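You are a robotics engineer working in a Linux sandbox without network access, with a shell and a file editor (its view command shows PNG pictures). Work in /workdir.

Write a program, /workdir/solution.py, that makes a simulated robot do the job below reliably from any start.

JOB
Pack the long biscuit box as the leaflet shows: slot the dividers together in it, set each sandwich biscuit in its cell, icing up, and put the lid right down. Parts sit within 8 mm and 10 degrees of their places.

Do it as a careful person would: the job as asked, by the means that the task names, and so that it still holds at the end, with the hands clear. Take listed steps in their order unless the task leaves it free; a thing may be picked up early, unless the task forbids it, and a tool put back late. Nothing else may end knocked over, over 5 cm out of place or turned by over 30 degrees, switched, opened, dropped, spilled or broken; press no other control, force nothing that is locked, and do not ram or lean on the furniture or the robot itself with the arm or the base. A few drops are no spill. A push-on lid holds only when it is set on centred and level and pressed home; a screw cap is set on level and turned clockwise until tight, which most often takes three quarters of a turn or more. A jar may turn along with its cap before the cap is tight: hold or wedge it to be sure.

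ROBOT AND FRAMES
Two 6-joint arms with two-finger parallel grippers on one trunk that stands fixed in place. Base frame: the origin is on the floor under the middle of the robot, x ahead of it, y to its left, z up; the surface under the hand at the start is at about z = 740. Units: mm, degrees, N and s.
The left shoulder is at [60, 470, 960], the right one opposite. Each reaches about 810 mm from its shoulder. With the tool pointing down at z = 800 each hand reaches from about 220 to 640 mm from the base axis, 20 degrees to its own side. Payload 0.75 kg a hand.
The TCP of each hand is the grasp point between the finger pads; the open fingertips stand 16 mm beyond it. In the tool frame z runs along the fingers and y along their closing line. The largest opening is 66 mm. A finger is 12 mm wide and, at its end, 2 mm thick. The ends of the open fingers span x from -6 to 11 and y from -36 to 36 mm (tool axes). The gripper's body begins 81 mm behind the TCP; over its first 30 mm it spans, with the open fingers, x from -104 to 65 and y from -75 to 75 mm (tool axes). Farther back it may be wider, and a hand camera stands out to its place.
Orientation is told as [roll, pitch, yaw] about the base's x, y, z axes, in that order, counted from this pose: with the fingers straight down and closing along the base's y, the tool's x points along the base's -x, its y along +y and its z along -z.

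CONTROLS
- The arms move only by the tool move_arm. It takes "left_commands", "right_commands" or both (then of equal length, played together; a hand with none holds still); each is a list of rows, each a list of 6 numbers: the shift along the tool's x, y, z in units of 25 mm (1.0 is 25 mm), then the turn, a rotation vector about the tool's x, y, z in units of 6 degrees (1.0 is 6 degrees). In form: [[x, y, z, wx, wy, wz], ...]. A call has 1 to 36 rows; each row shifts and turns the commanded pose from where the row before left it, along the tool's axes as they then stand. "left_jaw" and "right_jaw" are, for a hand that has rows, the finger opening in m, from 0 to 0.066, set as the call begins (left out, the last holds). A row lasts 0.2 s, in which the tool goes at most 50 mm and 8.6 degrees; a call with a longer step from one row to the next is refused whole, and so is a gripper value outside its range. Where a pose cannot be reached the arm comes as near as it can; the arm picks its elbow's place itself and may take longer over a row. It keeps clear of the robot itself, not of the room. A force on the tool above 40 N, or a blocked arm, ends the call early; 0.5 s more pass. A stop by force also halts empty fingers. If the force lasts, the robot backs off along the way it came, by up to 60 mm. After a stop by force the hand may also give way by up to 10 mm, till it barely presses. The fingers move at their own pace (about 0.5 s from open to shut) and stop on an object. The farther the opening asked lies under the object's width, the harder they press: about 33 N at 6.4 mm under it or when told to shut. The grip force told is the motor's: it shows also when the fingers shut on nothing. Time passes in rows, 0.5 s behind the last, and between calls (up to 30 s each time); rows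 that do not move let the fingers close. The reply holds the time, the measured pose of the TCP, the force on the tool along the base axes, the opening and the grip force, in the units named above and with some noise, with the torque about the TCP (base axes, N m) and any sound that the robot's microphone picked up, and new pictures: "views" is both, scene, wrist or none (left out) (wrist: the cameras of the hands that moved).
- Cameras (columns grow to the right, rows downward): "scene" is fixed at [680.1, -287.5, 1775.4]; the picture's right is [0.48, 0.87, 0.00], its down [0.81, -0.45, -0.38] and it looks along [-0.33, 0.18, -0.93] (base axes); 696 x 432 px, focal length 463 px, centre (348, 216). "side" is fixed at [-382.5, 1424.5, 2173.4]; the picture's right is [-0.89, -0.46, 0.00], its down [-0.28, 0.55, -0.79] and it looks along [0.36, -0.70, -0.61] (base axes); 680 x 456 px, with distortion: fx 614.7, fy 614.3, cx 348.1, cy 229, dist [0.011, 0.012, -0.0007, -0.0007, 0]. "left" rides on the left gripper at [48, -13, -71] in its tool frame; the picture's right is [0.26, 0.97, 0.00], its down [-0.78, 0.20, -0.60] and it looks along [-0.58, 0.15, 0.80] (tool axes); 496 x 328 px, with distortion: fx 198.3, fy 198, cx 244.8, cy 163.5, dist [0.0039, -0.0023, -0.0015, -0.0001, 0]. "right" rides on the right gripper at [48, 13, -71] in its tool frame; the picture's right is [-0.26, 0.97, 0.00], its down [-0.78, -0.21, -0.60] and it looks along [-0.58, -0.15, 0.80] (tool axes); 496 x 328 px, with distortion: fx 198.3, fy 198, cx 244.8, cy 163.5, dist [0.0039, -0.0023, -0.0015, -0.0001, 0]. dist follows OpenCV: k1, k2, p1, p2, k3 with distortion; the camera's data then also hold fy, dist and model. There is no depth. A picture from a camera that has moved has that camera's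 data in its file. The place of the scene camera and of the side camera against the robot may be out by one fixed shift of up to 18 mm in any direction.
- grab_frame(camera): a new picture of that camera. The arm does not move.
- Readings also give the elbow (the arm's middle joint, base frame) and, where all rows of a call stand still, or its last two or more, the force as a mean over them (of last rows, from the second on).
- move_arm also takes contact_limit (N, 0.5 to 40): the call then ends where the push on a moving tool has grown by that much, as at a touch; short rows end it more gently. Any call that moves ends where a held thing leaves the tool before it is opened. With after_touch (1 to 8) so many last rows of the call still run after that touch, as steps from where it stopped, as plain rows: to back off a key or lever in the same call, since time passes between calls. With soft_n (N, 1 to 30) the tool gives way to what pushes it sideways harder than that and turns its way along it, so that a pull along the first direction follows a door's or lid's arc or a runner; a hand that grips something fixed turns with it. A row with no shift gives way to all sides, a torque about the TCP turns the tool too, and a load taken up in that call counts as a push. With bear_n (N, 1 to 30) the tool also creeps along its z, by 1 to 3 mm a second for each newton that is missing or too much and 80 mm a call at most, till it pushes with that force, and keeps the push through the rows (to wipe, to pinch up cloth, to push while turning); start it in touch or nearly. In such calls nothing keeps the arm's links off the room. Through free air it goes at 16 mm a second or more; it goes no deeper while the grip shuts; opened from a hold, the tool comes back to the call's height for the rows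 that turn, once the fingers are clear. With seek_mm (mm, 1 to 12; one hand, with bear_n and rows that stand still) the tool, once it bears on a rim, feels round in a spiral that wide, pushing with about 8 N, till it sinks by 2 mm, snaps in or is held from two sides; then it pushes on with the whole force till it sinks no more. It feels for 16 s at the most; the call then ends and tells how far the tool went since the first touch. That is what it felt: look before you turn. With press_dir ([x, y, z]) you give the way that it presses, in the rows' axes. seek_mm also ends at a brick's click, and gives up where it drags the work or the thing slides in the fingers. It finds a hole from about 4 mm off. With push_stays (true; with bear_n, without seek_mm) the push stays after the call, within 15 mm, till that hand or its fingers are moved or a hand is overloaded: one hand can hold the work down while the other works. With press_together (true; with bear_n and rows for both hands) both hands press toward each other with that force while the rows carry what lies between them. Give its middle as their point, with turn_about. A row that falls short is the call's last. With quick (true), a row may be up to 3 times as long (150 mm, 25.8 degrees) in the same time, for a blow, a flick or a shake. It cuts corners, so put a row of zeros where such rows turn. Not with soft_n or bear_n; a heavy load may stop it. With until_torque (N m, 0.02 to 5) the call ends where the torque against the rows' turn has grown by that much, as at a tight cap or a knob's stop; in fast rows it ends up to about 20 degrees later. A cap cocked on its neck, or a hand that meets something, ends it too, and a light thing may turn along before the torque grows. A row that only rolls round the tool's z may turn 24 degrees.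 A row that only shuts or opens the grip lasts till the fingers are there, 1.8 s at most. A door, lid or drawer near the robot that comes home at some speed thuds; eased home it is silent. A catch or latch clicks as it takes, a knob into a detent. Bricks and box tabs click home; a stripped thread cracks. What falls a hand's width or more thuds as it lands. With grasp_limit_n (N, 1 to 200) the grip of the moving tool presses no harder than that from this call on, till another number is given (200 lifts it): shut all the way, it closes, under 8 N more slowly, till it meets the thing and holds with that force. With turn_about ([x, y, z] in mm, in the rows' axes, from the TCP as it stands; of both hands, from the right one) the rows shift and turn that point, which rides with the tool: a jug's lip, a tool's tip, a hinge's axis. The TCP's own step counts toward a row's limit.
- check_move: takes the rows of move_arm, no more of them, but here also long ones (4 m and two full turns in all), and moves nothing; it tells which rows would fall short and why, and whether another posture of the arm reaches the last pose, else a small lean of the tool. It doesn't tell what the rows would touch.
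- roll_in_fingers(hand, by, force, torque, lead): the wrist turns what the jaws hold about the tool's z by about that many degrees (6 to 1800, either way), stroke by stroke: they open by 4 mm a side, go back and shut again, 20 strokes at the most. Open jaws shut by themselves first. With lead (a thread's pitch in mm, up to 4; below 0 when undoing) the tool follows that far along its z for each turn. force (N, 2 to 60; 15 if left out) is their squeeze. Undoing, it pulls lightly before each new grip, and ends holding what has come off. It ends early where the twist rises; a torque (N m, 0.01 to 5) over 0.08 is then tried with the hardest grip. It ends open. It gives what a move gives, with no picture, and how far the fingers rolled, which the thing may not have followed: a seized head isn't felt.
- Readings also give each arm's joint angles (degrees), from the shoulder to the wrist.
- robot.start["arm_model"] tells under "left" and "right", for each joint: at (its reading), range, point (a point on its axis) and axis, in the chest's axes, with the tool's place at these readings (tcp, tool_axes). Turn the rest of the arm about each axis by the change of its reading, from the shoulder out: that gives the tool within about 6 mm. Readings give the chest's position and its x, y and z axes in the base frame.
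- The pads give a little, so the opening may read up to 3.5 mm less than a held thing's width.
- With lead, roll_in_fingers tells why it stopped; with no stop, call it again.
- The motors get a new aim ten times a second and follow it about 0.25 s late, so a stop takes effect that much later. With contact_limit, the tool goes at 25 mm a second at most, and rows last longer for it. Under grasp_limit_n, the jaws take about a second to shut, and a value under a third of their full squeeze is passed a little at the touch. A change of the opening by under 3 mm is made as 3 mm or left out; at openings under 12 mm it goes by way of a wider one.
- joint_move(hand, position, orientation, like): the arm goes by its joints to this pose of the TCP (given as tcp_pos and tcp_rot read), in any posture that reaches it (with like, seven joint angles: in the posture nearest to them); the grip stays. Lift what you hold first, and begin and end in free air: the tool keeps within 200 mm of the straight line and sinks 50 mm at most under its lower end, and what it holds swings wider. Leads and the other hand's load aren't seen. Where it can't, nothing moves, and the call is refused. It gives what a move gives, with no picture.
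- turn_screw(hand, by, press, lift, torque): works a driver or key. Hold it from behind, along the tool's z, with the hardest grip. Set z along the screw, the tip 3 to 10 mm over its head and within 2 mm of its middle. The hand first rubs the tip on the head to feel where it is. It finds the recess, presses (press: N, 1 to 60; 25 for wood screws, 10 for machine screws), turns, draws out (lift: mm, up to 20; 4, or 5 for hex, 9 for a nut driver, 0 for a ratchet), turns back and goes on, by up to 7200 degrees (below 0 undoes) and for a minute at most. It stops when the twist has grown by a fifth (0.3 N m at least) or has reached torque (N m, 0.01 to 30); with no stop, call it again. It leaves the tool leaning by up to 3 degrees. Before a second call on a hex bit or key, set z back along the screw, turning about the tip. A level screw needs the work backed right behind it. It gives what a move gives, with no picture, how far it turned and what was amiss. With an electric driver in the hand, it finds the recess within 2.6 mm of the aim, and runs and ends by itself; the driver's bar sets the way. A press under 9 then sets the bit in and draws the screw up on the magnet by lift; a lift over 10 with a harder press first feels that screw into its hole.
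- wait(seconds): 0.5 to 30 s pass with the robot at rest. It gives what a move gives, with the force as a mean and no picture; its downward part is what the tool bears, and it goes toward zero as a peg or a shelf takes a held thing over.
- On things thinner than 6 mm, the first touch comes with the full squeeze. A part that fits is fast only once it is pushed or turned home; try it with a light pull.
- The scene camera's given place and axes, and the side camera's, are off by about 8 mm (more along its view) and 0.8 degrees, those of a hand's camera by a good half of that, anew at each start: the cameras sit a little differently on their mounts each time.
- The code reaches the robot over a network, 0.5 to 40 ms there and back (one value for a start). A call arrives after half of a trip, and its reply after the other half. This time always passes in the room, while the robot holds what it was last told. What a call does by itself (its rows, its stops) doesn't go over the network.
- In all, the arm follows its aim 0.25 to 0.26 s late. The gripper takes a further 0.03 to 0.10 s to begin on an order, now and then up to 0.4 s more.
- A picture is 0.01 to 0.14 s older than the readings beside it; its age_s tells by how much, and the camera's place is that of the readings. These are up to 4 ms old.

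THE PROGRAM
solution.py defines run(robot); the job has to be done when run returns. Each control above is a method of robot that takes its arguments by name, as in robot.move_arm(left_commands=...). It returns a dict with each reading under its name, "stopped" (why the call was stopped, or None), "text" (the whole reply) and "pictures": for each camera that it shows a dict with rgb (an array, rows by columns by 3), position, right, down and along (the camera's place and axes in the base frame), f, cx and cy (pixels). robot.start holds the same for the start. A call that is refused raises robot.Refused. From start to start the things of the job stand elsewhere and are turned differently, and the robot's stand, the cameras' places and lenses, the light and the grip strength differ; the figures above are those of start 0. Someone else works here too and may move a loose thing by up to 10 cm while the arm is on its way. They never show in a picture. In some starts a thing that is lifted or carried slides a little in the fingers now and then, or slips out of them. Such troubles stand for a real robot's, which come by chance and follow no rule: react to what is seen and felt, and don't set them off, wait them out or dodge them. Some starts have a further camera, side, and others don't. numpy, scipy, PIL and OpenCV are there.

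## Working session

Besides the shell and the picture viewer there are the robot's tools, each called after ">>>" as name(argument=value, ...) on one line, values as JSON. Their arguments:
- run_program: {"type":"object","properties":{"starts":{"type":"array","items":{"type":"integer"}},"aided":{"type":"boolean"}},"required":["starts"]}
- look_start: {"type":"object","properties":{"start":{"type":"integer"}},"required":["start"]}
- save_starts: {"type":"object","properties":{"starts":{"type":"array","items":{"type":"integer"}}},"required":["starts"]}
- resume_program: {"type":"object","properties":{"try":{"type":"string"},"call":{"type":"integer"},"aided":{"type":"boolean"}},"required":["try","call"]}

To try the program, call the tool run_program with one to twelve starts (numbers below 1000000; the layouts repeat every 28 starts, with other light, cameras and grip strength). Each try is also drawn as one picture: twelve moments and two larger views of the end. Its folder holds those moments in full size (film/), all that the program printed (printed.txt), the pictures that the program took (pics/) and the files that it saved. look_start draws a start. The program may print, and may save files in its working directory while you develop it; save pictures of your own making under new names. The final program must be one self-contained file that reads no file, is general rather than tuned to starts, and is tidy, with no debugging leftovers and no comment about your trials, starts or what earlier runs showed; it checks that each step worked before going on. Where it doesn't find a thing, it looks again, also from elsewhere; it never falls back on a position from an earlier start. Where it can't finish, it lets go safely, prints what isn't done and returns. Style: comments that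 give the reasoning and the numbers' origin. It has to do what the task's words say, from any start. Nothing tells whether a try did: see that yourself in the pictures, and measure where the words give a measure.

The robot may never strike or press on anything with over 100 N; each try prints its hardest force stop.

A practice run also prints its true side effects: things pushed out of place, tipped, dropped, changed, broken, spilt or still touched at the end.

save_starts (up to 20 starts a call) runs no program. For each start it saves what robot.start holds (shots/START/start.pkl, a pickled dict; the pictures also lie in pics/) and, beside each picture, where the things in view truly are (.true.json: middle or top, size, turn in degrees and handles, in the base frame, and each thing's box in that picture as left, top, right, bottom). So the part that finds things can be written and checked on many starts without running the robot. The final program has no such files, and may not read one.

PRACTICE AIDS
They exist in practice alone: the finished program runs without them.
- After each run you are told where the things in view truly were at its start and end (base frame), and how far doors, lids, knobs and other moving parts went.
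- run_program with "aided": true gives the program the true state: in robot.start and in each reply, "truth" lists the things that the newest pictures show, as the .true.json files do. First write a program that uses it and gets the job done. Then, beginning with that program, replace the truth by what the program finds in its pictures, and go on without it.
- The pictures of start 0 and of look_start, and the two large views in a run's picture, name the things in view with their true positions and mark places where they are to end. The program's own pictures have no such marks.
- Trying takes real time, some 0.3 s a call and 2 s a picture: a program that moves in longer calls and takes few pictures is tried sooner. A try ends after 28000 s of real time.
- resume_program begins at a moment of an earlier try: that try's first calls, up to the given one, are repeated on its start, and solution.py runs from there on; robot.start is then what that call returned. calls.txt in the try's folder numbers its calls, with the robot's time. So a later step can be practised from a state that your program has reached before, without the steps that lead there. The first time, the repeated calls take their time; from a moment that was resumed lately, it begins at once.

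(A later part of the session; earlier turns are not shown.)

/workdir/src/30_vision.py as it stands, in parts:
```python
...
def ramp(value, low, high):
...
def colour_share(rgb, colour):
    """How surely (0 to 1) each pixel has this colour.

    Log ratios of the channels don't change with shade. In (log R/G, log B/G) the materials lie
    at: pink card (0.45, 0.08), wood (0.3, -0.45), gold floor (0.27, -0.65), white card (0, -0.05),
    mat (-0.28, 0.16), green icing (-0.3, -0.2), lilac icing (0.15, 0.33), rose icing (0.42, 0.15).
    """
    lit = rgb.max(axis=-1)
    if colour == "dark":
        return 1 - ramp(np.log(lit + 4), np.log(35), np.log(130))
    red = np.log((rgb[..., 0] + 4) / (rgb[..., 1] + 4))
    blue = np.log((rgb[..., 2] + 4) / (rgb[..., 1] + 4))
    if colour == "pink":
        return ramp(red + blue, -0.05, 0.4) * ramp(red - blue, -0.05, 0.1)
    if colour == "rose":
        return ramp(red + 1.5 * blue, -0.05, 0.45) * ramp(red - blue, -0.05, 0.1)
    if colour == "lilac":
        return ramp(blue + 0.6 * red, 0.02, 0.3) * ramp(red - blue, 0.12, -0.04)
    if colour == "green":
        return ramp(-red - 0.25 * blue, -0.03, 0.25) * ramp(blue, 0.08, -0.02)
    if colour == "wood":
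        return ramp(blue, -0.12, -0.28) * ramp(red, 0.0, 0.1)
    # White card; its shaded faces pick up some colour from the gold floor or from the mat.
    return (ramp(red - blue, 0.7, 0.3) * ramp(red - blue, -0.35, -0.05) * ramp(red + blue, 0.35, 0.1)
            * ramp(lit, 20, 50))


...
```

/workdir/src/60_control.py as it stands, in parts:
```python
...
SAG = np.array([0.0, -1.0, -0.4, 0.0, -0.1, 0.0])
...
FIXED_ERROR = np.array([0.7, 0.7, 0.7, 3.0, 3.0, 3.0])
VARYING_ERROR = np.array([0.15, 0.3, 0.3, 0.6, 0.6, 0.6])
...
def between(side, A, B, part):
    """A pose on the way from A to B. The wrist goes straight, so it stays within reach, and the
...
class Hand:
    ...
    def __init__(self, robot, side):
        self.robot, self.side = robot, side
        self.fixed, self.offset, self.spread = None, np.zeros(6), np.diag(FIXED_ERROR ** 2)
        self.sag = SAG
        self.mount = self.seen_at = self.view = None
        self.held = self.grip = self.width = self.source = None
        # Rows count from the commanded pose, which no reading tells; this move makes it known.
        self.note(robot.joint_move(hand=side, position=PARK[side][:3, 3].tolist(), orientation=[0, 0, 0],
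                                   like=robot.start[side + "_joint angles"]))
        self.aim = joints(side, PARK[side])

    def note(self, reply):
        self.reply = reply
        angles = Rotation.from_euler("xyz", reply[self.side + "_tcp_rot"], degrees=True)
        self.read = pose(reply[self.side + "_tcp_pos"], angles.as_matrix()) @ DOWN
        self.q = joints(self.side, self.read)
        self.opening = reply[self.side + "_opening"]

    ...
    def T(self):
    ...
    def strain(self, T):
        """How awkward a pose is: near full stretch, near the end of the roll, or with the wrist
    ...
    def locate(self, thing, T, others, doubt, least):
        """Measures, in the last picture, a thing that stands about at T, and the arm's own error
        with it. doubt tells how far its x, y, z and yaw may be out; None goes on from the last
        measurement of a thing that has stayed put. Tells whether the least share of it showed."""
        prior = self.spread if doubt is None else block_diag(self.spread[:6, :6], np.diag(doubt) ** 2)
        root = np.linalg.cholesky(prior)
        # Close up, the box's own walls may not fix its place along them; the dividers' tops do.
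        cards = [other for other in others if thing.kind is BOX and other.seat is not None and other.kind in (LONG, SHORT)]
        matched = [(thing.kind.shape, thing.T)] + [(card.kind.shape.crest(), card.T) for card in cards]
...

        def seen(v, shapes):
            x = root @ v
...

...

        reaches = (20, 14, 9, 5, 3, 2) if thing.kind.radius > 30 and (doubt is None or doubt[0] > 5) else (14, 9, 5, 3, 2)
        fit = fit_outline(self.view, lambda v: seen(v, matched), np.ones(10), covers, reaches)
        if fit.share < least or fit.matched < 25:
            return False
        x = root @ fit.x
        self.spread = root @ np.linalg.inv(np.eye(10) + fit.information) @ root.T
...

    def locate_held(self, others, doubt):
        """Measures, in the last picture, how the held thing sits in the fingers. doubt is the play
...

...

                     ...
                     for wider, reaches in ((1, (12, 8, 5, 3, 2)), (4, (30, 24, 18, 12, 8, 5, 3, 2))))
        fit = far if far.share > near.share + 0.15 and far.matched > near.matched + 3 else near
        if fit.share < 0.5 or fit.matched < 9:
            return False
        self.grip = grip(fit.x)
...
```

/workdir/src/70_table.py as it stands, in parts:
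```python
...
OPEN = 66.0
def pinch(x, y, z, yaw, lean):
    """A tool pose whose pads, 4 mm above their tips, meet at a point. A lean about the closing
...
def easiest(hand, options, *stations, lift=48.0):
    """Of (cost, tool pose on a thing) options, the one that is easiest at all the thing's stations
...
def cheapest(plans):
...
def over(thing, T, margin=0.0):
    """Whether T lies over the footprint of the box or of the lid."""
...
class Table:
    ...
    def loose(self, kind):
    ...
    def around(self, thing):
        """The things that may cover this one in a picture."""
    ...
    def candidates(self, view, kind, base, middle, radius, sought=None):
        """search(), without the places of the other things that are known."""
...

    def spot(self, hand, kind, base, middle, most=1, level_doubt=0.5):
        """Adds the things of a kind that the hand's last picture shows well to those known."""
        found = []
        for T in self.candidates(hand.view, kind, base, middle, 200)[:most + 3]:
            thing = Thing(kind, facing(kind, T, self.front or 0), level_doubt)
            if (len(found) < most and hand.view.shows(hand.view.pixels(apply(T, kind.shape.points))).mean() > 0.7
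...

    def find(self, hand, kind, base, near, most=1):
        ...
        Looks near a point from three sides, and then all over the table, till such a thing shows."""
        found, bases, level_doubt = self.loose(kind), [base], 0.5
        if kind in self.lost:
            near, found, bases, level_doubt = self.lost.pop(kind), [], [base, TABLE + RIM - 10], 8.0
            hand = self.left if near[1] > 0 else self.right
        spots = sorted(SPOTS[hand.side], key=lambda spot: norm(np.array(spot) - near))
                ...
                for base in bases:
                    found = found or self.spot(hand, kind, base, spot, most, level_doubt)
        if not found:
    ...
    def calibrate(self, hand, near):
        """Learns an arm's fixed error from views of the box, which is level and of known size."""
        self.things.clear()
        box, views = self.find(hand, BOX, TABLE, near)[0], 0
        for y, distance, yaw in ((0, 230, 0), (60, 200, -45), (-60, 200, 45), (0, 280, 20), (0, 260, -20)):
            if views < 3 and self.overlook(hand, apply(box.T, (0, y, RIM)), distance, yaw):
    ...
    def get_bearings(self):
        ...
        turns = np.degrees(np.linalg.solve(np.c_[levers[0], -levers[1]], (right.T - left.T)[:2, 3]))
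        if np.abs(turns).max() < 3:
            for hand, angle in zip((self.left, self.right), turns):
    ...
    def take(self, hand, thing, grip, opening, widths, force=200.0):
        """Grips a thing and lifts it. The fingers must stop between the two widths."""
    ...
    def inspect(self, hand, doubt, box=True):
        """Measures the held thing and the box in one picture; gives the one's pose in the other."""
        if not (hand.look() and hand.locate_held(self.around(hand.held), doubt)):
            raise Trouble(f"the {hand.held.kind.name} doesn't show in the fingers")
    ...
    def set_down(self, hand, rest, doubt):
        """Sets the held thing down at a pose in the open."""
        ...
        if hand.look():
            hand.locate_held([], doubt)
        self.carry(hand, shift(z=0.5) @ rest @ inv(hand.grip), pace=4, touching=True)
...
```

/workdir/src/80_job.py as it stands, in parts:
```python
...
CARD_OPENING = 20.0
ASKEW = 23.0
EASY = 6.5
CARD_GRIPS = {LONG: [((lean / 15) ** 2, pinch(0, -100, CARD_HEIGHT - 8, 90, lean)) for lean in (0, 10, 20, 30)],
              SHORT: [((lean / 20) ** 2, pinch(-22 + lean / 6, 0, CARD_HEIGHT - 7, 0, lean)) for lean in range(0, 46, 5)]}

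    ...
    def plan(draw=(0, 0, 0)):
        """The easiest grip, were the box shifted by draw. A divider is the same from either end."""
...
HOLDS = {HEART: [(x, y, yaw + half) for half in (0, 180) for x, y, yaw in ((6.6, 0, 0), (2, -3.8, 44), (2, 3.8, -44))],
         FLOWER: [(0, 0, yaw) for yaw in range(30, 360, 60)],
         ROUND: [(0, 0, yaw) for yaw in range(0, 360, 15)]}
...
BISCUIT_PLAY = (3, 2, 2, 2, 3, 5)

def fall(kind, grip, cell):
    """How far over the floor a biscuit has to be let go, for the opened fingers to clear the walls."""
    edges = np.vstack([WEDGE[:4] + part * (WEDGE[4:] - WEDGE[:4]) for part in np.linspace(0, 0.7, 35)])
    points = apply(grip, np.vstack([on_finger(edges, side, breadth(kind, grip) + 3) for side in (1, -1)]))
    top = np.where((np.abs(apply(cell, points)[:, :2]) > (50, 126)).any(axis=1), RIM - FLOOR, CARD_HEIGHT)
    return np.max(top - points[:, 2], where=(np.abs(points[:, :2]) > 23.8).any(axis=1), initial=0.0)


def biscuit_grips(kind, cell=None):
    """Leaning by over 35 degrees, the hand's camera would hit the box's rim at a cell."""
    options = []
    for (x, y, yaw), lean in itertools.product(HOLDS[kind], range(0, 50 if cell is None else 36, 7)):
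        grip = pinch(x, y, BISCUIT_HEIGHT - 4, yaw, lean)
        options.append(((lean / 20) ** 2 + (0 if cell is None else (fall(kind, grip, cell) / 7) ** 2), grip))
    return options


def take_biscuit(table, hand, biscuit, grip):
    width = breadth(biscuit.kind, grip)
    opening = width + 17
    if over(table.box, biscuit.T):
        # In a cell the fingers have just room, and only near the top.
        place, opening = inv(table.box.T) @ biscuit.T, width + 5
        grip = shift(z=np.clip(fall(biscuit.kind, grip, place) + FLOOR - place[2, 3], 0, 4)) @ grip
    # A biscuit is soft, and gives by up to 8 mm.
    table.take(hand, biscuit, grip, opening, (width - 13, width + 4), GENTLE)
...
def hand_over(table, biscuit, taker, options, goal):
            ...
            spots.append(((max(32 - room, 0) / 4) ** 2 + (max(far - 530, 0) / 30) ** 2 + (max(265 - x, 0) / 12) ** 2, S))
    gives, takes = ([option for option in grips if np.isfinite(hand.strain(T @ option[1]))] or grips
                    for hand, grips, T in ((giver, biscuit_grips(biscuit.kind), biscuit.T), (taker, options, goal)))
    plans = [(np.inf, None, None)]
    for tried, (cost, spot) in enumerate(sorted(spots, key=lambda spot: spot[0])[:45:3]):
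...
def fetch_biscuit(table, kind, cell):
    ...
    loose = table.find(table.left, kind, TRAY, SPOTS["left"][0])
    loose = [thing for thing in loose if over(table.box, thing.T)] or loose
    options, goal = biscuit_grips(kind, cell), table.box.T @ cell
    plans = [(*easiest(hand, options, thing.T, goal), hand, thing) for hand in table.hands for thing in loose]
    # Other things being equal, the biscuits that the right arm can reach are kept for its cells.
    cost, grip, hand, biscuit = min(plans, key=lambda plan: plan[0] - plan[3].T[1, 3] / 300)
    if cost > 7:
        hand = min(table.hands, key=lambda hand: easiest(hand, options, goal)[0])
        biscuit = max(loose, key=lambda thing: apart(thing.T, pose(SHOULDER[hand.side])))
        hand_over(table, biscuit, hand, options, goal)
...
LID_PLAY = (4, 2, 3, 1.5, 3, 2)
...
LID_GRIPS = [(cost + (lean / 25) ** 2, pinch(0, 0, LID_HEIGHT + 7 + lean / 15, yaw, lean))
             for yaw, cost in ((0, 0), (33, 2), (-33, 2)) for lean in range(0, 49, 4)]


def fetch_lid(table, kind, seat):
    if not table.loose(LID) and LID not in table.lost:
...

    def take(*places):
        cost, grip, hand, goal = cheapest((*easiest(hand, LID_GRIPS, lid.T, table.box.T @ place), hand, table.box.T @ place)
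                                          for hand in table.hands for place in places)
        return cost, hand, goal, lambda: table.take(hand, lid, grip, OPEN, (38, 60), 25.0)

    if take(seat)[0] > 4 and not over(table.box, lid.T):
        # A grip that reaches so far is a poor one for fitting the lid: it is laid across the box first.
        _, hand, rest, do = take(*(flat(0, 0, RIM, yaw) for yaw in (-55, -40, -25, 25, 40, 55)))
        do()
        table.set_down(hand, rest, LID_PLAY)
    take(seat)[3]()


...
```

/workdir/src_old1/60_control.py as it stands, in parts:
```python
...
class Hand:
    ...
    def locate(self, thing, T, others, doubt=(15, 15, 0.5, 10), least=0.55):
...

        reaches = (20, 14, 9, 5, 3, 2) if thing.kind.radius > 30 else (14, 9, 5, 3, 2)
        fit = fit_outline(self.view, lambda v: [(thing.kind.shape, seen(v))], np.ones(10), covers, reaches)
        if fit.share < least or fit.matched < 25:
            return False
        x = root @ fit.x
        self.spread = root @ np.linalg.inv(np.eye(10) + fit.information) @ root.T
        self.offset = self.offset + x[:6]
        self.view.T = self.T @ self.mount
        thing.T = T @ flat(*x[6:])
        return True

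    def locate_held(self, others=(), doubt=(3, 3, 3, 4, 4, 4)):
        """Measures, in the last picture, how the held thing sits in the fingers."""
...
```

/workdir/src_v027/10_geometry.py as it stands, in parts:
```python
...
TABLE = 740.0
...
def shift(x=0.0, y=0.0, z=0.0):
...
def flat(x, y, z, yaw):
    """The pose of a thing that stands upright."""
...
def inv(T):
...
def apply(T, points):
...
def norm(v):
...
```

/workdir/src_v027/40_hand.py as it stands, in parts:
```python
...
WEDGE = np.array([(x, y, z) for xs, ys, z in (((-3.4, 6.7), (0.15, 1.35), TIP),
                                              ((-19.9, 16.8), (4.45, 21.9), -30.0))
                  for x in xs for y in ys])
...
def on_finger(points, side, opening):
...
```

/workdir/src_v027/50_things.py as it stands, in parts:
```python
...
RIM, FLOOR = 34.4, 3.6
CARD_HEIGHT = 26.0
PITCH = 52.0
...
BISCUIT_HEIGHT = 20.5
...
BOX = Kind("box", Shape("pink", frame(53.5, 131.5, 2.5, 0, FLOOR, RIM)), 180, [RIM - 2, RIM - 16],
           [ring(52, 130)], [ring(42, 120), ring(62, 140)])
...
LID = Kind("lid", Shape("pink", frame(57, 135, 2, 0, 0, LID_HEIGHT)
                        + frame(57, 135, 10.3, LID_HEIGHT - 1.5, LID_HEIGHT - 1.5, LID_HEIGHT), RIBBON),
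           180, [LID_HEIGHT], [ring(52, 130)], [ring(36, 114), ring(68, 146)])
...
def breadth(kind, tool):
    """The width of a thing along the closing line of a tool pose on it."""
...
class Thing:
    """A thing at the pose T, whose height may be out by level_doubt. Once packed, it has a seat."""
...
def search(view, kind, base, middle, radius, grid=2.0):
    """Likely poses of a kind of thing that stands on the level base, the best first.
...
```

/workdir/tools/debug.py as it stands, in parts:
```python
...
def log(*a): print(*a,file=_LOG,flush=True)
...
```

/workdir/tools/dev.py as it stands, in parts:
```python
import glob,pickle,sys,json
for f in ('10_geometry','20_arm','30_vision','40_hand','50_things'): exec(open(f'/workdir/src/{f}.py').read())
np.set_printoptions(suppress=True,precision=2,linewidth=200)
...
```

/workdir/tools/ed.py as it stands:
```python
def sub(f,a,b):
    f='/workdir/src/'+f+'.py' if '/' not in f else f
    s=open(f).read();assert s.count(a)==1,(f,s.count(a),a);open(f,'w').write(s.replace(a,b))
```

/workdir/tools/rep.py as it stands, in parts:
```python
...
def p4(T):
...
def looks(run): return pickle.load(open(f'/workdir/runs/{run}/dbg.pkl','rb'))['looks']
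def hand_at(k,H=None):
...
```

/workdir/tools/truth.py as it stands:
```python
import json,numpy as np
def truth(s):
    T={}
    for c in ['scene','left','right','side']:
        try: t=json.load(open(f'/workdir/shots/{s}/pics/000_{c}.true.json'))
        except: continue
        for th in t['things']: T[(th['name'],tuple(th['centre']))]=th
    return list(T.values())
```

```bash
cd /workdir && cat > tools/t33.py <<'E'
exec(open('/workdir/tools/rep.py').read())
import re,os
_f=fit_outline;last=[None]
def fit_outline(*a,**k): last[0]=_f(*a,**k);return last[0]
for run in sorted(r for r in os.listdir('/workdir/runs') if r[:3] in('027','028')):
    L=looks(run);log=open(f'/workdir/runs/{run}/log.txt').read().split('\n');out=[]
    pic=0;first={}
    for l in log:
        if l.startswith('look'): pic=int(l.split()[1])
        if '-> long' in l: break
        if '-> box' in l and L[pic-1]['side'] not in first:
            first[L[pic-1]['side']]=(pic,[float(x) for x in re.search(r'\[(.*?)\] yaw (\S+)',l).group(1).split()]+[float(re.search(r'yaw (\S+)',l).group(1))])
    for side,(pic,p) in first.items():
        H=hand_at(L[pic-1]);H.offset=np.zeros(6);H.view.T=H.T@H.mount;box=Thing(BOX,flat(*p));H.locate(box,box.T,[],(25,25,.5,10),.5)
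        o=[f'{side[0]} {last[0].share:.2f}'];seen=H.q
        for k in L[pic:pic+3]:
            if k['side']!=side: break
            hand_at(k,H);keep=np.exp(-norm(H.q-seen)/30);H.spread[:6,:6]+=np.diag(2*(1-keep**2)*VARYING_ERROR**2+.03**2);seen=H.q
            H.locate(box,box.T,[],None,.55);o.append(f'{last[0].share:.2f}/{norm(last[0].x):.1f}')
        out.append(' '.join(o))
    print(run,' | '.join(out),flush=True)
E
python3 tools/t33.py; grep -h -A1 'genexpr' runs/02[78]_start*/log.txt | grep genexpr | python3 -c "
import sys,re
L=sys.stdin.read().split('\n')[:-1]
n=0
for a,b in zip(L[::2],L[1::2]):
    ma,sa=re.search(r'm(\d+) s([\d.]+)',a).groups();mb,sb=re.search(r'm(\d+) s([\d.]+)',b).groups();n+=1
    if float(sb)>float(sa)+.15 and int(mb)>int(ma)+3: print(a.split('>')[1][:34],'|',b.split('>')[1])
print(n)"
```

```text
027_start28 r 0.76 0.97/0.4 0.97/0.5 0.95/0.6 | l 0.81 0.90/0.7 0.91/1.2 0.84/1.3
027_start29 r 0.97 0.94/1.1 0.89/0.6 0.86/0.8 | l 0.94 0.94/0.3 0.97/0.5 0.90/1.2
027_start33 r 0.99 0.94/0.5 0.96/0.3 0.93/0.7 | l 0.91 0.87/1.1 0.87/0.7 0.56/1.2
027_start37 r 0.92 0.94/0.4 0.96/0.6 0.93/0.5 | l 0.84 0.82/0.7 0.86/0.5 0.71/1.5
027_start45 r 0.98 0.95/1.1 0.92/0.9 0.92/0.9 | l 0.91 0.92/0.5 0.98/0.3 0.93/0.7
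027_start47 r 0.90 0.96/0.5 0.94/0.8 0.93/0.8 | l 0.86 0.89/0.8 0.92/0.9 0.80/1.0
028_start58 r 0.96 0.92/0.5 0.97/0.3 0.94/0.7 | l 0.93 0.88/0.8 0.93/0.8 0.88/0.9
028_start60 r 0.95 0.95/0.7 0.82/1.1 0.92/1.0 | l 0.86 0.83/1.6 0.85/0.7 0.74/1.5
028_start61 r 0.98 0.93/0.8 0.94/0.8 0.96/0.6 | l 0.92 0.89/0.8 0.91/1.0 0.23/1.8
028_start67 r 0.91 0.98/0.8 0.96/0.4 0.99/0.7 | l 0.79 0.76/1.3 0.77/0.3 0.68/0.9
028_start69 r 0.95 0.99/1.0 0.99/0.6 0.99/1.1 | l 0.89 0.87/0.3 0.90/0.9 0.58/7.9
028_start70 r 0.82 0.94/0.6 0.81/0.9 0.97/0.7 | l 0.97 0.95/0.7 0.98/1.1 0.90/0.9
 flower m50 s0.79 pic 70 [ 0.99 -0 |  flower m62 s0.95 pic 70 [-1.19 -0.01  8.09  0.54  0.61 -0.19]
 short divider m19 s0.70 pic 35 [  |  short divider m25 s0.96 pic 35 [ 1.32  0.27  0.77 -0.3  -4.94 -0.31]
 short divider m8 s0.32 pic 39 [-0 |  short divider m15 s0.62 pic 39 [-1.07 -0.82  1.59  2.62 -6.14 -0.41]
 heart m26 s0.48 pic 61 [ 1.11  0. |  heart m33 s0.66 pic 61 [ 4.17  1.24 -7.76 -4.73  2.65  1.73]
 heart m30 s0.56 pic 79 [ 0.38  0. |  heart m44 s0.73 pic 79 [-2.52  0.7   5.98 -0.57 -1.5   1.65]
 long divider m39 s0.70 pic 14 [ 0 |  long divider m54 s0.96 pic 14 [ 0.3   0.03  0.24 -0.34  1.04 -0.11]
 short divider m20 s0.83 pic 23 [  |  short divider m24 s1.00 pic 23 [ 1.45  0.35 -1.45 -0.46  5.46 -0.23]
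 long divider m40 s0.70 pic 12 [-0 |  long divider m56 s0.98 pic 12 [ 0.29  0.05  0.4   0.11  1.26 -0.  ]
 heart m39 s0.66 pic 49 [ 1.77  0. |  heart m48 s0.84 pic 49 [-2.25  0.35  7.04  0.13 -4.2  -1.58]
 heart m17 s0.27 pic 85 [ 0.64  0. |  heart m24 s0.51 pic 85 [  3.15  -2.75 -16.21   7.96 -16.77   7.59]
 heart m22 s0.35 pic 86 [-0.08 -0. |  heart m47 s0.72 pic 86 [ 8.23  3.46 11.09 -8.09 23.41 -8.45]
 heart m22 s0.35 pic 88 [-0.56  0. |  heart m28 s0.56 pic 88 [ -0.75  -1.21  -9.7    2.81 -16.1    4.49]
517Traceback (most recent call last):
  File "/workdir/tools/t33.py", line 19, in <module>
    H.locate(box,box.T,[],None,.55);o.append(f'{last[0].share:.2f}/{norm(last[0].x):.1f}')
    ~~~~~~~~^^^^^^^^^^^^^^^^^^^^^^^
  File "<string>", line 214, in locate
  File "/workdir/tools/t33.py", line 4, in fit_outline
    def fit_outline(*a,**k): last[0]=_f(*a,**k);return last[0]
                                     ~~^^^^^^^^
  File "<string>", line 227, in fit_outline
  File "<string>", line 214, in <lambda>
  File "<string>", line 206, in seen
ValueError: matmul: Input operand 1 has a mismatch in its core dimension 0, with gufunc signature (n?,k),(k,m?)->(n?,m?) (size 10 is different from 6)
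```

```bash
cd /workdir && cp -r src src_v028 && python3 - <<'E'
exec(open('tools/ed.py').read())
sub('30_vision','''    if colour == "pink":
        return''','''    if colour in ("pink", "rose"):
        # In glare the red channel clips first; the blue one still tells how much red there was.
        red = np.where(rgb[..., 0] > 248, np.maximum(red, 3.5 * blue), red)
    if colour == "pink":
        return''')
sub('30_vision','ramp(red - blue, 0.12, -0.04)','ramp(red - blue, 0.28, 0.1)')
sub('60_control','''        self.fixed, self.offset, self.spread = None, np.zeros(6), np.diag(FIXED_ERROR ** 2)
        self.sag = SAG
        self.mount = self.seen_at = self.view = None
''','''        self.unlearn()
        self.sag = SAG
        self.mount = self.view = None
''')
sub('60_control','''    def note(self, reply):''','''    def unlearn(self):
        """Knows nothing yet of the joints' error: its fixed part, its present value and its spread."""
        self.fixed, self.offset, self.spread, self.seen_at = None, np.zeros(6), np.diag(FIXED_ERROR ** 2), None

    def note(self, reply):''')
sub('60_control','''        reaches = (20, 14, 9, 5, 3, 2) if thing.kind.radius > 30 and (doubt is None or doubt[0] > 5) else (14, 9, 5, 3, 2)
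        fit = fit_outline(self.view, lambda v: seen(v, matched), np.ones(10), covers, reaches)
        if fit.share < least or fit.matched < 25:
            return False
''','''        reaches = (20, 14, 9, 5, 3, 2) if thing.kind.radius > 30 else (14, 9, 5, 3, 2)
        fit = None
        # A long thing's sides fit well even where its ends don't, so a poor fit is tried from farther along.
        for along in (0, -16, 16) if thing.kind.radius > 100 and doubt is not None else (0,):
            if fit is None or fit.share < 0.8:
                trial = fit_outline(self.view, lambda v: seen(v, matched), np.ones(10), covers, reaches,
                                    np.linalg.solve(root, along * np.eye(10)[7]))
                fit = trial if fit is None or trial.share > fit.share + 0.05 else fit
        # A fit that has to bend the arm by over 4.5 standard deviations lies on the wrong edges.
        if fit.share < least or fit.matched < 25 or norm(fit.x[:10 if doubt is None else 6]) > 4.5:
            return False
''')
sub('60_control','''        fit = far if far.share > near.share + 0.15 and far.matched > near.matched + 3 else near
        if fit.share < 0.5 or fit.matched < 9:
''','''        fit = far if far.share > max(near.share + 0.15, 0.6) and far.matched > near.matched + 3 else near
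        # Much of the outline may be lost in the hand's shadow or against a like colour.
        if fit.share < 0.3 or fit.matched < 8:
''')
sub('70_table','''        self.things.clear()
        box, views''','''        self.things.clear()
        hand.unlearn()
        box, views''')
sub('70_table','if np.abs(turns).max() < 3:','''# A greater difference than the waists can have means that the box was moved in between.
        if np.abs(turns).max() < 3.5 * FIXED_ERROR[0]:''')
sub('70_table','hand.locate_held([], doubt)','hand.locate_held(self.around(hand.held), doubt)')
sub('70_table','''    def spot(self, hand, kind, base, middle, most=1, level_doubt=0.5):
        """Adds the things of a kind that the hand's last picture shows well to those known."""
        found = []
        for T in self.candidates(hand.view, kind, base, middle, 200)[:most + 3]:
            thing''','''    def spot(self, hand, kind, base, middle, most=1, astray=False):
        """Adds the things of a kind that the hand's last picture shows well to those known.
        One that has gone astray may lie on the table, on tray or mat, or at any height in the box."""
        found = []
        for T in self.candidates(hand.view, kind, base, middle, 200)[:most + 3]:
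            level_doubt = 0.5 if not astray else 8.0 if over(self.box, T, 10) else 3.0
            thing''')
sub('70_table','''        found, bases, level_doubt = self.loose(kind), [base], 0.5
        if kind in self.lost:
            near, found, bases, level_doubt = self.lost.pop(kind), [], [base, TABLE + RIM - 10], 8.0
''','''        found, bases, astray = self.loose(kind), [base], kind in self.lost
        if astray:
            near, found, bases = self.lost.pop(kind), [], [base, TABLE + RIM - 10]
''')
sub('70_table','self.spot(hand, kind, base, spot, most, level_doubt)','self.spot(hand, kind, base, spot, most, astray)')
sub('80_job','''def fall(kind, grip, cell):
    """How far over the floor a biscuit has to be let go, for the opened fingers to clear the walls."""
    edges = np.vstack([WEDGE[:4] + part * (WEDGE[4:] - WEDGE[:4]) for part in np.linspace(0, 0.7, 35)])
    points = apply(grip, np.vstack([on_finger(edges, side, breadth(kind, grip) + 3) for side in (1, -1)]))
    top = np.where((np.abs(apply(cell, points)[:, :2]) > (50, 126)).any(axis=1), RIM - FLOOR, CARD_HEIGHT)
    return np.max(top - points[:, 2], where=(np.abs(points[:, :2]) > 23.8).any(axis=1), initial=0.0)


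def biscuit_grips(kind, cell=None):
    """Leaning by over 35 degrees, the hand's camera would hit the box's rim at a cell."""
    options = []
    for (x, y, yaw), lean in itertools.product(HOLDS[kind], range(0, 50 if cell is None else 36, 7)):
        grip = pinch(x, y, BISCUIT_HEIGHT - 4, yaw, lean)
        options.append(((lean / 20) ** 2 + (0 if cell is None else (fall(kind, grip, cell) / 7) ** 2), grip))
    return options
''','''def fall(kind, grip, place):
    """How far the opened fingers have to stay above their grip on a biscuit at this pose in the
    box, so that each clears the walls of the cell that it dips into by 1.2 mm."""
    edges = np.vstack([WEDGE[:4] + part * (WEDGE[4:] - WEDGE[:4]) for part in np.linspace(0, 0.7, 35)])
    height = 0.0
    for side in (1, -1):
        points = apply(place @ grip, on_finger(edges, side, breadth(kind, grip) + 3))
        x, y, _ = points[:4].mean(axis=0)
        middle = np.copysign(PITCH / 2, x), PITCH * np.clip(np.round(y / PITCH), -2, 2)
        top = np.where((np.abs(points[:, :2]) > (50, 126)).any(axis=1), RIM, FLOOR + CARD_HEIGHT)
        height = np.max(top - points[:, 2], where=(np.abs(points[:, :2] - middle) > 23.8).any(axis=1), initial=height)
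    return height


def biscuit_grips(kind, *places):
    """Grips on a biscuit, the dearer the less deep they get at these poses in the box. Leaning by
    over 35 degrees there, the hand's camera would hit the rim."""
    options = []
    for (x, y, yaw), lean in itertools.product(HOLDS[kind], range(0, 36 if places else 50, 7)):
        grip = pinch(x, y, BISCUIT_HEIGHT - 4, yaw, lean)
        options.append(((lean / 20) ** 2 + sum((fall(kind, grip, place) / 7) ** 2 for place in places), grip))
    return options
''')
E
grep -n -A40 'MEASURED heart' runs/028_start69/log.txt | grep -v 'mv\|fit' | tail -40 | cut -c1-150
```

```text
--
503:   MEASURED heart [0.7 -0.0 0.8] yaw 1.20 tilt 1.15 0.09
508-   MEASURED short divider [-0.8 0.2 -0.3] yaw -0.58 tilt -0.03 0.21
513-   MEASURED short divider [-0.9 0.3 -0.4] yaw -0.91 tilt 0.20 0.21
516-look 63 left t=517.8 open 65.9 [422.3 102.3 788.3] yaw -17.30 tilt 0.23 -7.08
519-      -> flower [406.5 100.6 744.0] yaw 12.92 tilt 0.00 0.00 off [-2.14 -0.38  0.4  -1.14 -6.38 -5.69]
521-look 64 left t=519.8 open 65.9 [409.9 99.8 789.1] yaw -16.90 tilt -0.07 -7.10
523-      -> flower [404.2 102.1 744.0] yaw 14.11 tilt 0.00 0.00 off [-2.14 -0.35  0.43 -1.22 -6.24 -5.69]
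526-shut left 32.1 1.8 [404.5 102.8 754.6] yaw -15.49 tilt 0.07 -6.60
529-look 65 left t=532.7 open 32.1 [292.2 -50.9 798.9] yaw -59.99 tilt 0.13 -6.74
536-look 66 right t=547.1 open 65.9 [296.5 -50.4 786.0] yaw 60.05 tilt -0.15 -0.30
539-      -> flower [301.6 -32.2 740.0] yaw -27.52 tilt 0.00 0.00 off [-0.86  0.06 -0.18 -0.21  0.8   2.39]
541-look 67 right t=549.0 open 65.9 [306.4 -31.9 785.9] yaw 61.99 tilt -0.17 -0.23
543-      -> flower [303.1 -31.4 740.0] yaw -27.18 tilt 0.00 0.00 off [-0.86  0.01 -0.21 -0.26  0.72  2.38]
--
658:   MEASURED heart None
660-look 80 left t=686.9 open 65.7 [319.5 -75.1 832.8] yaw -29.79 tilt -1.46 -21.01
662-      -> box [390.7 -137.6 739.8] yaw 8.98 tilt 0.00 0.00 off [-2.14 -0.64  0.69 -1.04 -2.86 -4.97]
665:   MEASURED heart None
667-look 81 left t=689.0 open 65.7 [315.2 -72.2 831.8] yaw -24.95 tilt -0.62 -20.30
669-      -> box [390.1 -137.2 739.6] yaw 9.18 tilt 0.00 0.00 off [-2.14 -0.68  0.68 -1.32 -2.77 -4.93]
672:   MEASURED heart None
674-look 82 left t=691.9 open 65.7 [332.8 -71.1 840.8] yaw -49.76 tilt -0.80 -17.85
676-      -> box [391.0 -137.8 739.5] yaw 9.03 tilt 0.00 0.00 off [-2.14 -0.72  0.64 -0.89 -2.85 -5.25]
679:   MEASURED heart None
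680-TROUBLE the heart doesn't show in its place
683-look 83 right t=698.9 open 65.9 [317.1 -97.1 937.5] yaw 0.07 tilt -1.07 -0.98
685-      -> heart [370.2 -70.1 745.1] yaw -11.25 tilt 0.00 0.00 off [-0.86 -0.12 -0.28 -0.35  0.67  2.33]
687-look 84 right t=701.7 open 65.9 [378.5 -69.4 794.5] yaw -11.12 tilt 0.12 -0.05
689-      -> heart [370.7 -71.6 744.1] yaw -10.93 tilt 0.00 0.00 off [-0.85 -0.16 -0.31 -0.43  0.68  2.34]
692-TROUBLE the fingers don't get down to the heart
695-look 85 right t=709.0 open 65.9 [379.2 -73.6 792.3] yaw -10.99 tilt -0.08 -0.02
697-      -> heart [371.0 -71.4 744.3] yaw -10.55 tilt 0.00 0.00 off [-0.85 -0.15 -0.3  -0.48  0.69  2.34]
700-TROUBLE the fingers don't get down to the heart
703-look 86 right t=716.5 open 65.9 [379.1 -74.3 792.7] yaw -10.87 tilt -0.23 0.05
705-      -> heart [371.8 -70.9 744.2] yaw -10.55 tilt 0.00 0.00 off [-0.85 -0.15 -0.3  -0.52  0.71  2.34]
710-TROUBLE the fingers don't get down to the heart
713-look 87 right t=728.0 open 65.9 [379.1 -73.3 792.1] yaw -10.55 tilt -0.07 0.13
715-      -> heart [372.0 -70.5 744.2] yaw -10.80 tilt 0.00 0.00 off [-0.85 -0.15 -0.3  -0.58  0.7   2.34]
718-TROUBLE the fingers don't get down to the heart
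```

```bash
cd /workdir && grep -l slipped runs/*/printed.txt; grep -B12 -A22 'slipped' runs/028_start70/log.txt | cut -c1-150; ls runs | wc -l; ls runs/028_start70
```

```text
runs/024_start37/printed.txt
runs/024_start47/printed.txt
runs/028_start70/printed.txt
   fit 116 measure short divider m58 s0.92 pic 48 [ -1.22   0.19  -0.19   0.04   0.14 -11.72]
   MEASURED short divider [-1.3 -0.0 -0.2] yaw 0.16 tilt 0.03 0.08
      mv l by [-39.73 260.6  -56.74] err [-1.11 -1.31 -1.41] str 284 sag [-0.09 -1.48 -0.27 -0.02  0.12 -0.14]
look 49 left t=350.8 open 65.9 [312.5 350.2 786.7] yaw -33.10 tilt -0.03 0.08
   fit 117 locate flower m71 s0.99 pic 49 
      -> flower [312.4 349.1 744.0] yaw -2.67 tilt 0.00 0.00 off [-0.47 -0.19 -0.13  2.38  1.84 -3.03]
      mv l by [  0.6   -1.65 -15.25] err [-0.05  0.6   0.96] str 283 sag [-0.09 -1.42 -0.27 -0.09  0.03 -0.04]
      mv l by [  0.05  -0.6  -16.96] err [ 1.13 -0.16 -0.36] str 282 sag [-0.09 -1.42 -0.27 -0.09  0.03 -0.04]
shut left 30.4 3.3 [313.9 347.2 755.1] yaw -32.75 tilt -0.23 0.09
      mv l by [ 0.    0.   45.91] err [-0.08  0.   -1.01] str 289 sag [-0.09 -1.42 -0.27 -0.09  0.03 -0.04]
PLAY STOPPED stopped in row 14 (left hand): the held thing left the tool; the commanded pose is now the measured one []
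      mv l by [  82.73 -280.49    0.5 ] err [ 0.74 -1.12  0.22] str 529 sag [-0.09 -1.42 -0.27 -0.09  0.03 -0.04]
TROUBLE the flower has slipped out of the fingers
      mv l by [-46.96   1.4  135.55] err [-0.26  0.84 -4.29] str 534 sag [-0.1  -1.45 -0.47 -0.1   0.2   0.02]
look 50 left t=369.2 open 65.9 [350.2 66.9 929.8] yaw 0.12 tilt 0.27 0.18
   fit 118 locate flower m68 s0.94 pic 50 
      -> flower [394.4 67.5 744.2] yaw 6.03 tilt 0.00 0.00 off [-0.47 -0.03 -0.04  2.34  1.77 -3.06]
      mv l by [  45.99   -0.13 -137.04] err [-1.86 -1.02 -1.05] str 527 sag [-0.02 -1.49 -0.46 -0.12  0.19  0.06]
look 51 left t=372.1 open 65.9 [394.4 65.6 791.7] yaw -24.15 tilt 0.14 0.07
   fit 119 locate flower m72 s1.00 pic 51 
      -> flower [395.2 67.1 744.1] yaw 6.29 tilt 0.00 0.00 off [-0.48 -0.05 -0.05  2.43  1.7  -3.04]
      mv l by [  2.04   0.89 -15.31] err [-0.83 -0.02 -2.01] str 527 sag [-0.   -1.54 -0.49 -0.11  0.25 -0.  ]
      mv l by [  0.83   0.02 -13.99] err [ 0.17 -0.06  0.37] str 526 sag [-0.   -1.54 -0.49 -0.11  0.25 -0.  ]
shut left 30.0 4.0 [397.0 67.4 759.0] yaw -23.63 tilt 0.09 -0.01
      mv l by [ 0.    0.   45.95] err [ 0.04 -0.1   0.45] str 529 sag [-0.   -1.54 -0.49 -0.11  0.25 -0.  ]
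      mv l by [-0.53 -0.58 -0.91] err [ 1.04  0.05 -0.53] str 529 sag [-0.03 -1.53 -0.55 -0.11  0.37 -0.08]
look 52 left t=382.6 open 30.0 [397.5 66.8 803.8] yaw -23.63 tilt -0.03 -0.23
   fit 120 <genexpr> flower m56 s0.90 pic 52 [-1.19  0.12  1.15  0.09 -0.62 -0.93]
   fit 121 <genexpr> flower m58 s0.91 pic 52 [-1.71  0.28  2.03  0.68 -2.23 -0.9 ]
   fit 122 locate box m185 s0.93 pic 52 
      -> box [374.4 13.0 740.0] yaw 6.59 tilt 0.00 0.00 off [-0.47 -0.08 -0.05  2.47  1.95 -3.04]
   IN BOX flower [28.6 51.9 46.5] yaw 0.69 tilt -0.33 -0.59
      mv l by [-2.37 -0.27 -8.52] err [-0.35  1.99 -3.49] str 529 sag [-0.06 -1.64 -0.56 -0.12  0.33 -0.11]
      mv l by [ 0.35 -1.99  3.49] err [ 0.67  0.87 -0.63] str 529 sag [-0.08 -1.64 -0.58 -0.16  0.36 -0.12]
      mv l by [ -0.67  -0.87 -32.86] err [ 1.61 -0.53  1.33] str 526 sag [-0.08 -1.64 -0.58 -0.16  0.36 -0.12]
67
calls.txt
dbg.pkl
film
film.png
log.txt
pics
printed.txt
solution.py
```

```bash
cd /workdir && for r in 024_start37 024_start47; do echo == $r; grep -B8 -A10 'slipped' runs/$r/log.txt | cut -c1-150; done; grep -c . runs/028_start70/calls.txt; grep -n -B3 -A3 'left the tool' runs/028_start70/calls.txt | cut -c1-250 | head -20
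```

```text
== 024_start37
      mv r by [ 0.81 -0.08  3.83] err [-1.64 -0.46 -1.63] str 556 sag [ 1.65 -1.21 -5.48 -0.83  4.61  2.54]
      mv r by [1.64 0.46 1.63] err [0.04 0.31 0.17] str 556 sag [ 1.64 -1.12 -5.65 -0.84  4.81  2.53]
      mv r by [ -0.04  -0.31 -16.17] err [1.4  1.16 5.66] str 555 sag [ 1.64 -0.92 -5.49 -0.87  4.62  2.49]
      mv r by [-1.4  -1.16 -5.66] err [1.49 1.03 4.57] str 555 sag [ 1.65 -0.82 -5.24 -0.88  4.38  2.49]
      mv r by [-1.49 -1.03 -4.57] err [1.59 1.13 4.17] str 555 sag [ 1.65 -0.75 -4.96 -0.89  4.16  2.5 ]
shut right 41.6 3.8 [538.1 -139.7 757.2] yaw 57.38 tilt 0.44 -7.12
      mv r by [ 0.    0.   44.11] err [-0.01 -0.83 -1.71] str 560 sag [ 1.65 -0.75 -4.96 -0.89  4.16  2.5 ]
      mv r by [-93.54  34.92   1.18] err [ 2.11 -2.17 -4.4 ] str 508 sag [ 1.79 -0.88 -5.21 -0.8   4.65  2.42]
TROUBLE the round biscuit has slipped out of the fingers
      mv r by [-126.7  -332.22  144.94] err [ 10.07 -10.17  -0.8 ] str 329 sag [ 2.29 -1.38 -4.71 -0.81  4.75  2.92]
== 024_start47
      mv r by [2.08 4.06 7.79] err [-2.72 -6.09 -7.7 ] str 498 sag [ 0.68  1.49 -3.79 -0.42  2.84  1.15]
      mv r by [2.72 6.09 7.7 ] err [-1.95 -5.86 -7.7 ] str 498 sag [ 0.78  1.48 -4.29 -0.37  3.34  1.18]
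      mv r by [ 1.95  5.86 -8.3 ] err [3.04 1.21 7.83] str 497 sag [ 0.9   1.87 -4.17 -0.43  3.15  1.35]
      mv r by [-3.04 -1.21 -7.83] err [3.45 1.77 7.99] str 497 sag [ 1.01  2.32 -4.14 -0.46  3.16  1.5 ]
      mv r by [-3.45 -1.77 -7.99] err [3.9  2.86 7.98] str 497 sag [ 1.09  2.69 -3.98 -0.47  3.14  1.62]
shut right 36.1 2.9 [361.1 -65.3 767.6] yaw 29.75 tilt -0.42 -2.11
      mv r by [ 0.    0.   38.08] err [ -5.87 -10.33 -29.4 ] str 502 sag [ 1.09  2.69 -3.98 -0.47  3.14  1.62]
      mv r by [ 0.    0.   33.25] err [ -5.12  -9.76 -28.52] str 502 sag [ 1.09  2.69 -3.98 -0.47  3.14  1.62]
TROUBLE the flower has slipped out of the fingers
      mv r by [0.  0.  7.4] err [ -1.21  -4.1  -14.83] str 497 sag [ 1.09  2.69 -3.98 -0.47  3.14  1.62]
      mv r by [ 0.    0.   18.83] err [ -3.21  -7.69 -22.67] str 497 sag [ 1.09  2.69 -3.98 -0.47  3.14  1.62]
      mv r by [ 0.    0.   28.67] err [ -4.62 -10.04 -27.34] str 495 sag [ 1.09  2.69 -3.98 -0.47  3.14  1.62]
      mv r by [-34.57  35.13 164.56] err [ -1.81 -12.07 -25.21] str 507 sag [ 1.32  2.21 -4.48 -0.31  3.64  1.59]
look 53 right t=433.2 open 65.9 [305.0 -84.6 911.2] yaw -20.38 tilt -2.62 0.12
   fit 121 locate flower m65 s0.90 pic 53 
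      -> flower [362.7 -67.3 745.1] yaw -1.81 tilt 0.00 0.00 off [-1.25 -0.08 -0.21  1.49  2.1  -0.5 ]
      mv r by [  59.5    18.19 -117.3 ] err [ -7.43  -8.24 -23.56] str 508 sag [ 1.26  1.71 -4.98 -0.3   4.14  1.55]
look 54 right t=437.0 open 65.9 [357.3 -74.5 770.5] yaw 28.29 tilt -1.03 1.90
   fit 122 locate flower m60 s0.83 pic 54 
301
```

```bash
cd /workdir && python3 - <<'E'
exec(open('tools/ed.py').read())
sub('80_job','''def take_biscuit(table, hand, biscuit, grip):
    width = breadth(biscuit.kind, grip)
    opening = width + 17
    if over(table.box, biscuit.T):
        # In a cell the fingers have just room, and only near the top.
        place, opening = inv(table.box.T) @ biscuit.T, width + 5
        grip = shift(z=np.clip(fall(biscuit.kind, grip, place) + FLOOR - place[2, 3], 0, 4)) @ grip
''','''def in_box(table, thing):
    """A list of the thing's pose in the box, which is empty if it lies elsewhere."""
    return [inv(table.box.T) @ thing.T] if over(table.box, thing.T) else []


def take_biscuit(table, hand, biscuit, grip):
    width = breadth(biscuit.kind, grip)
    opening = width + 17
    for place in in_box(table, biscuit):
        # In a cell the fingers have just room, and only near the top.
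        grip, opening = shift(z=min(fall(biscuit.kind, grip, place), 4)) @ grip, width + 4
''')
sub('80_job','''    gives, takes = ([option for option in grips if np.isfinite(hand.strain(T @ option[1]))] or grips
                    for hand, grips, T in ((giver, biscuit_grips(biscuit.kind), biscuit.T), (taker, options, goal)))
''','''    gives = biscuit_grips(biscuit.kind, *in_box(table, biscuit))
    gives, takes = ([option for option in grips if np.isfinite(hand.strain(T @ option[1]))] or grips
                    for hand, grips, T in ((giver, gives, biscuit.T), (taker, options, goal)))
''')
sub('80_job','''    loose = [thing for thing in loose if over(table.box, thing.T)] or loose
    options, goal = biscuit_grips(kind, cell), table.box.T @ cell
    plans = [(*easiest(hand, options, thing.T, goal), hand, thing) for hand in table.hands for thing in loose]
    # Other things being equal, the biscuits that the right arm can reach are kept for its cells.
    cost, grip, hand, biscuit = min(plans, key=lambda plan: plan[0] - plan[3].T[1, 3] / 300)
    if cost > 7:
        hand = min(table.hands, key=lambda hand: easiest(hand, options, goal)[0])
''','''    # One that has gone astray in the box comes first, alone.
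    loose = [thing for thing in loose if in_box(table, thing)][:1] or loose
    options, goal = biscuit_grips(kind, cell, *in_box(table, loose[0])), table.box.T @ cell
    plans = [(*easiest(hand, options, thing.T, goal), hand, thing) for hand in table.hands for thing in loose]
    # Other things being equal, the biscuits that the right arm can reach are kept for its cells.
    cost, grip, hand, biscuit = min(plans, key=lambda plan: plan[0] - plan[3].T[1, 3] / 300)
    if cost > (1e3 if in_box(table, biscuit) else 7):
        options = biscuit_grips(kind, cell)
        hand = min(table.hands, key=lambda hand: easiest(hand, options, goal)[0])
''')
sub('80_job','''    def take(*places):
        cost, grip, hand, goal = cheapest((*easiest(hand, LID_GRIPS, lid.T, table.box.T @ place), hand, table.box.T @ place)
                                          for hand in table.hands for place in places)
        return cost, hand, goal, lambda: table.take(hand, lid, grip, OPEN, (38, 60), 25.0)

    if take(seat)[0] > 4 and not over(table.box, lid.T):
        # A grip that reaches so far is a poor one for fitting the lid: it is laid across the box first.
        _, hand, rest, do = take(*(flat(0, 0, RIM, yaw) for yaw in (-55, -40, -25, 25, 40, 55)))
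        do()
        table.set_down(hand, rest, LID_PLAY)
    take(seat)[3]()
''','''    def plan(*places):
        return cheapest((*easiest(hand, LID_GRIPS, lid.T, table.box.T @ place), hand, table.box.T @ place)
                        for hand in table.hands for place in places)

    if plan(seat)[0] > 4 and not in_box(table, lid):
        # A grip that reaches so far is a poor one for fitting the lid: it is laid across the box first.
        _, grip, hand, rest = plan(*(flat(0, 0, RIM, yaw) for yaw in (-55, -40, -25, 25, 40, 55)))
        table.take(hand, lid, grip, *BOW_GRIP)
        table.set_down(hand, rest, LID_PLAY)
    _, grip, hand, _ = plan(seat)
    table.take(hand, lid, grip, *BOW_GRIP)
''')
sub('80_job','''             for yaw, cost in ((0, 0), (33, 2), (-33, 2)) for lean in range(0, 49, 4)]
''','''             for yaw, cost in ((0, 0), (33, 2), (-33, 2)) for lean in range(0, 49, 4)]
# The opening beforehand, the widths between which the fingers have to stop, and their force.
BOW_GRIP = OPEN, (38, 60), 25.0
''')
sub('80_job','''ASKEW = 23.0
EASY = 6.5
''','''ASKEW = 23.0
# The greatest strain() at which the arm still steers a card into its slot.
EASY = 6.5
''')
E
cat > tools/t34.py <<'E'
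exec(open('/workdir/tools/rep.py').read())
import re,os
_f=fit_outline;F=[]
def fit_outline(*a,**k): F.append(_f(*a,**k));return F[-1]
# held fits with the present colours (no covers)
res={}
for run in sorted(r for r in os.listdir('/workdir/runs') if r[:3]=='028'):
    for i,k in enumerate(looks(run)):
        if k['held'] in('round biscuit','heart','flower'):
            H=hand_at(k);del F[:];H.locate_held([],BISCUIT_PLAY);res.setdefault((run,k['held']),[]).append(f'{F[0].share:.2f}'[1:]+('' if F[1].share<F[0].share+.15 else f'({F[1].share:.2f})'))
for k,v in res.items(): print(k[0][-2:],k[1][:5],' '.join(v))
E
python3 tools/t34.py; python3 - <<'E'
exec(open('/workdir/tools/rep.py').read())
_f=fit_outline;F=[]
def fit_outline(*a,**k): F.append(_f(*a,**k));return F[-1]
L=looks('028_start78')
for n in (87,88,89,90,92,93,94,95,102):
    H=hand_at(L[n-1]);H.offset=np.array([.08,-.24,-.03,-.7,-1.25,-1.56]);H.spread=np.diag(VARYING_ERROR**2);H.view.T=H.T@H.mount;t=Thing(LID,flat(516,-55,740,-1.4));del F[:]
    print(n,H.locate(t,t.T,[],(15,15,.5,10),.5),[round(f.share,2) for f in F],p4(t.T),norm(F[0].x[:6]).round(1))
E
```

```text
58 heart .73 .47 .93 .89 .81 .86
58 flowe .89 .87 .87 .83 .75
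58 round .00 .89
60 heart .64 .74 .95 .68 .56(0.73) .86
60 flowe .85 .93 .93 .78 .94 .83
60 round .96 .70
61 heart .90
61 flowe .86
61 round .78 .76 .91 .89 .80 .89 .72 .94 .95
67 heart .79 .98 .41 .59 .56 .92 .62 .91 .93 .91
67 flowe .93 .97 .88 .86 .89 .93 .95
67 round .96 .95 .98 .85
69 heart .83 .81 .47
69 flowe .89 .98 .91 .90 .80 .78 .90
69 round .95 .95
70 heart .77 .45 .43 .91 .40 .47 .87 .37 .45 .84
70 flowe .90
70 round .95
71 heart .85 .69 .58 .58 .89 .82
71 flowe .94 .98 .79 .96 .84
71 round .87 .87 .91 .80
73 heart .84 .66 .72 .80 .49 .93
73 flowe .93 .90 .86 .93 .75
73 round .97 .91
74 heart .75 .68 .81 .81(0.96) .88 .31 .93
74 flowe .83 .85 .93 .90 .82
74 round .91 .89
77 heart .49 .46 .76 .48 .54 .40 .92 .51 .27(0.51) .35(0.72) .35(0.56) .86
77 flowe .83 .97 .93 .72 .82 .92 .87
77 round .63(0.82) .90
78 heart .69 .78 .64 .84 .72 .81
78 flowe .90 .89 .91 .82 .95 .73(0.91)
78 round .97 .87
80 heart .89 .63 .90 .78 .54 .87
80 flowe .96 .97 .95 .00 .95 .84
80 round .00 .94
87 True [0.56, 0.55, 0.55] [519.7 -56.9 740.0] yaw -2.06 tilt 0.00 0.00 1.5
88 True [0.95] [516.1 -61.5 740.0] yaw -1.36 tilt 0.00 0.00 0.2
89 True [0.99] [516.4 -62.7 740.0] yaw -1.07 tilt 0.00 0.00 0.9
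90 True [0.81] [516.6 -63.3 740.0] yaw -1.38 tilt 0.00 0.00 0.3
92 True [0.81] [516.2 -64.9 740.0] yaw -1.26 tilt 0.00 0.00 0.7
93 True [0.92] [517.5 -61.9 740.0] yaw -1.44 tilt 0.00 0.00 0.3
94 True [0.99] [516.2 -62.4 740.0] yaw -1.17 tilt 0.00 0.00 0.9
95 True [0.61, 0.61, 0.62] [522.3 -55.5 739.9] yaw -1.51 tilt 0.00 0.00 1.8
102 True [0.99] [524.2 -49.4 740.0] yaw -1.15 tilt 0.00 0.00 0.8
```

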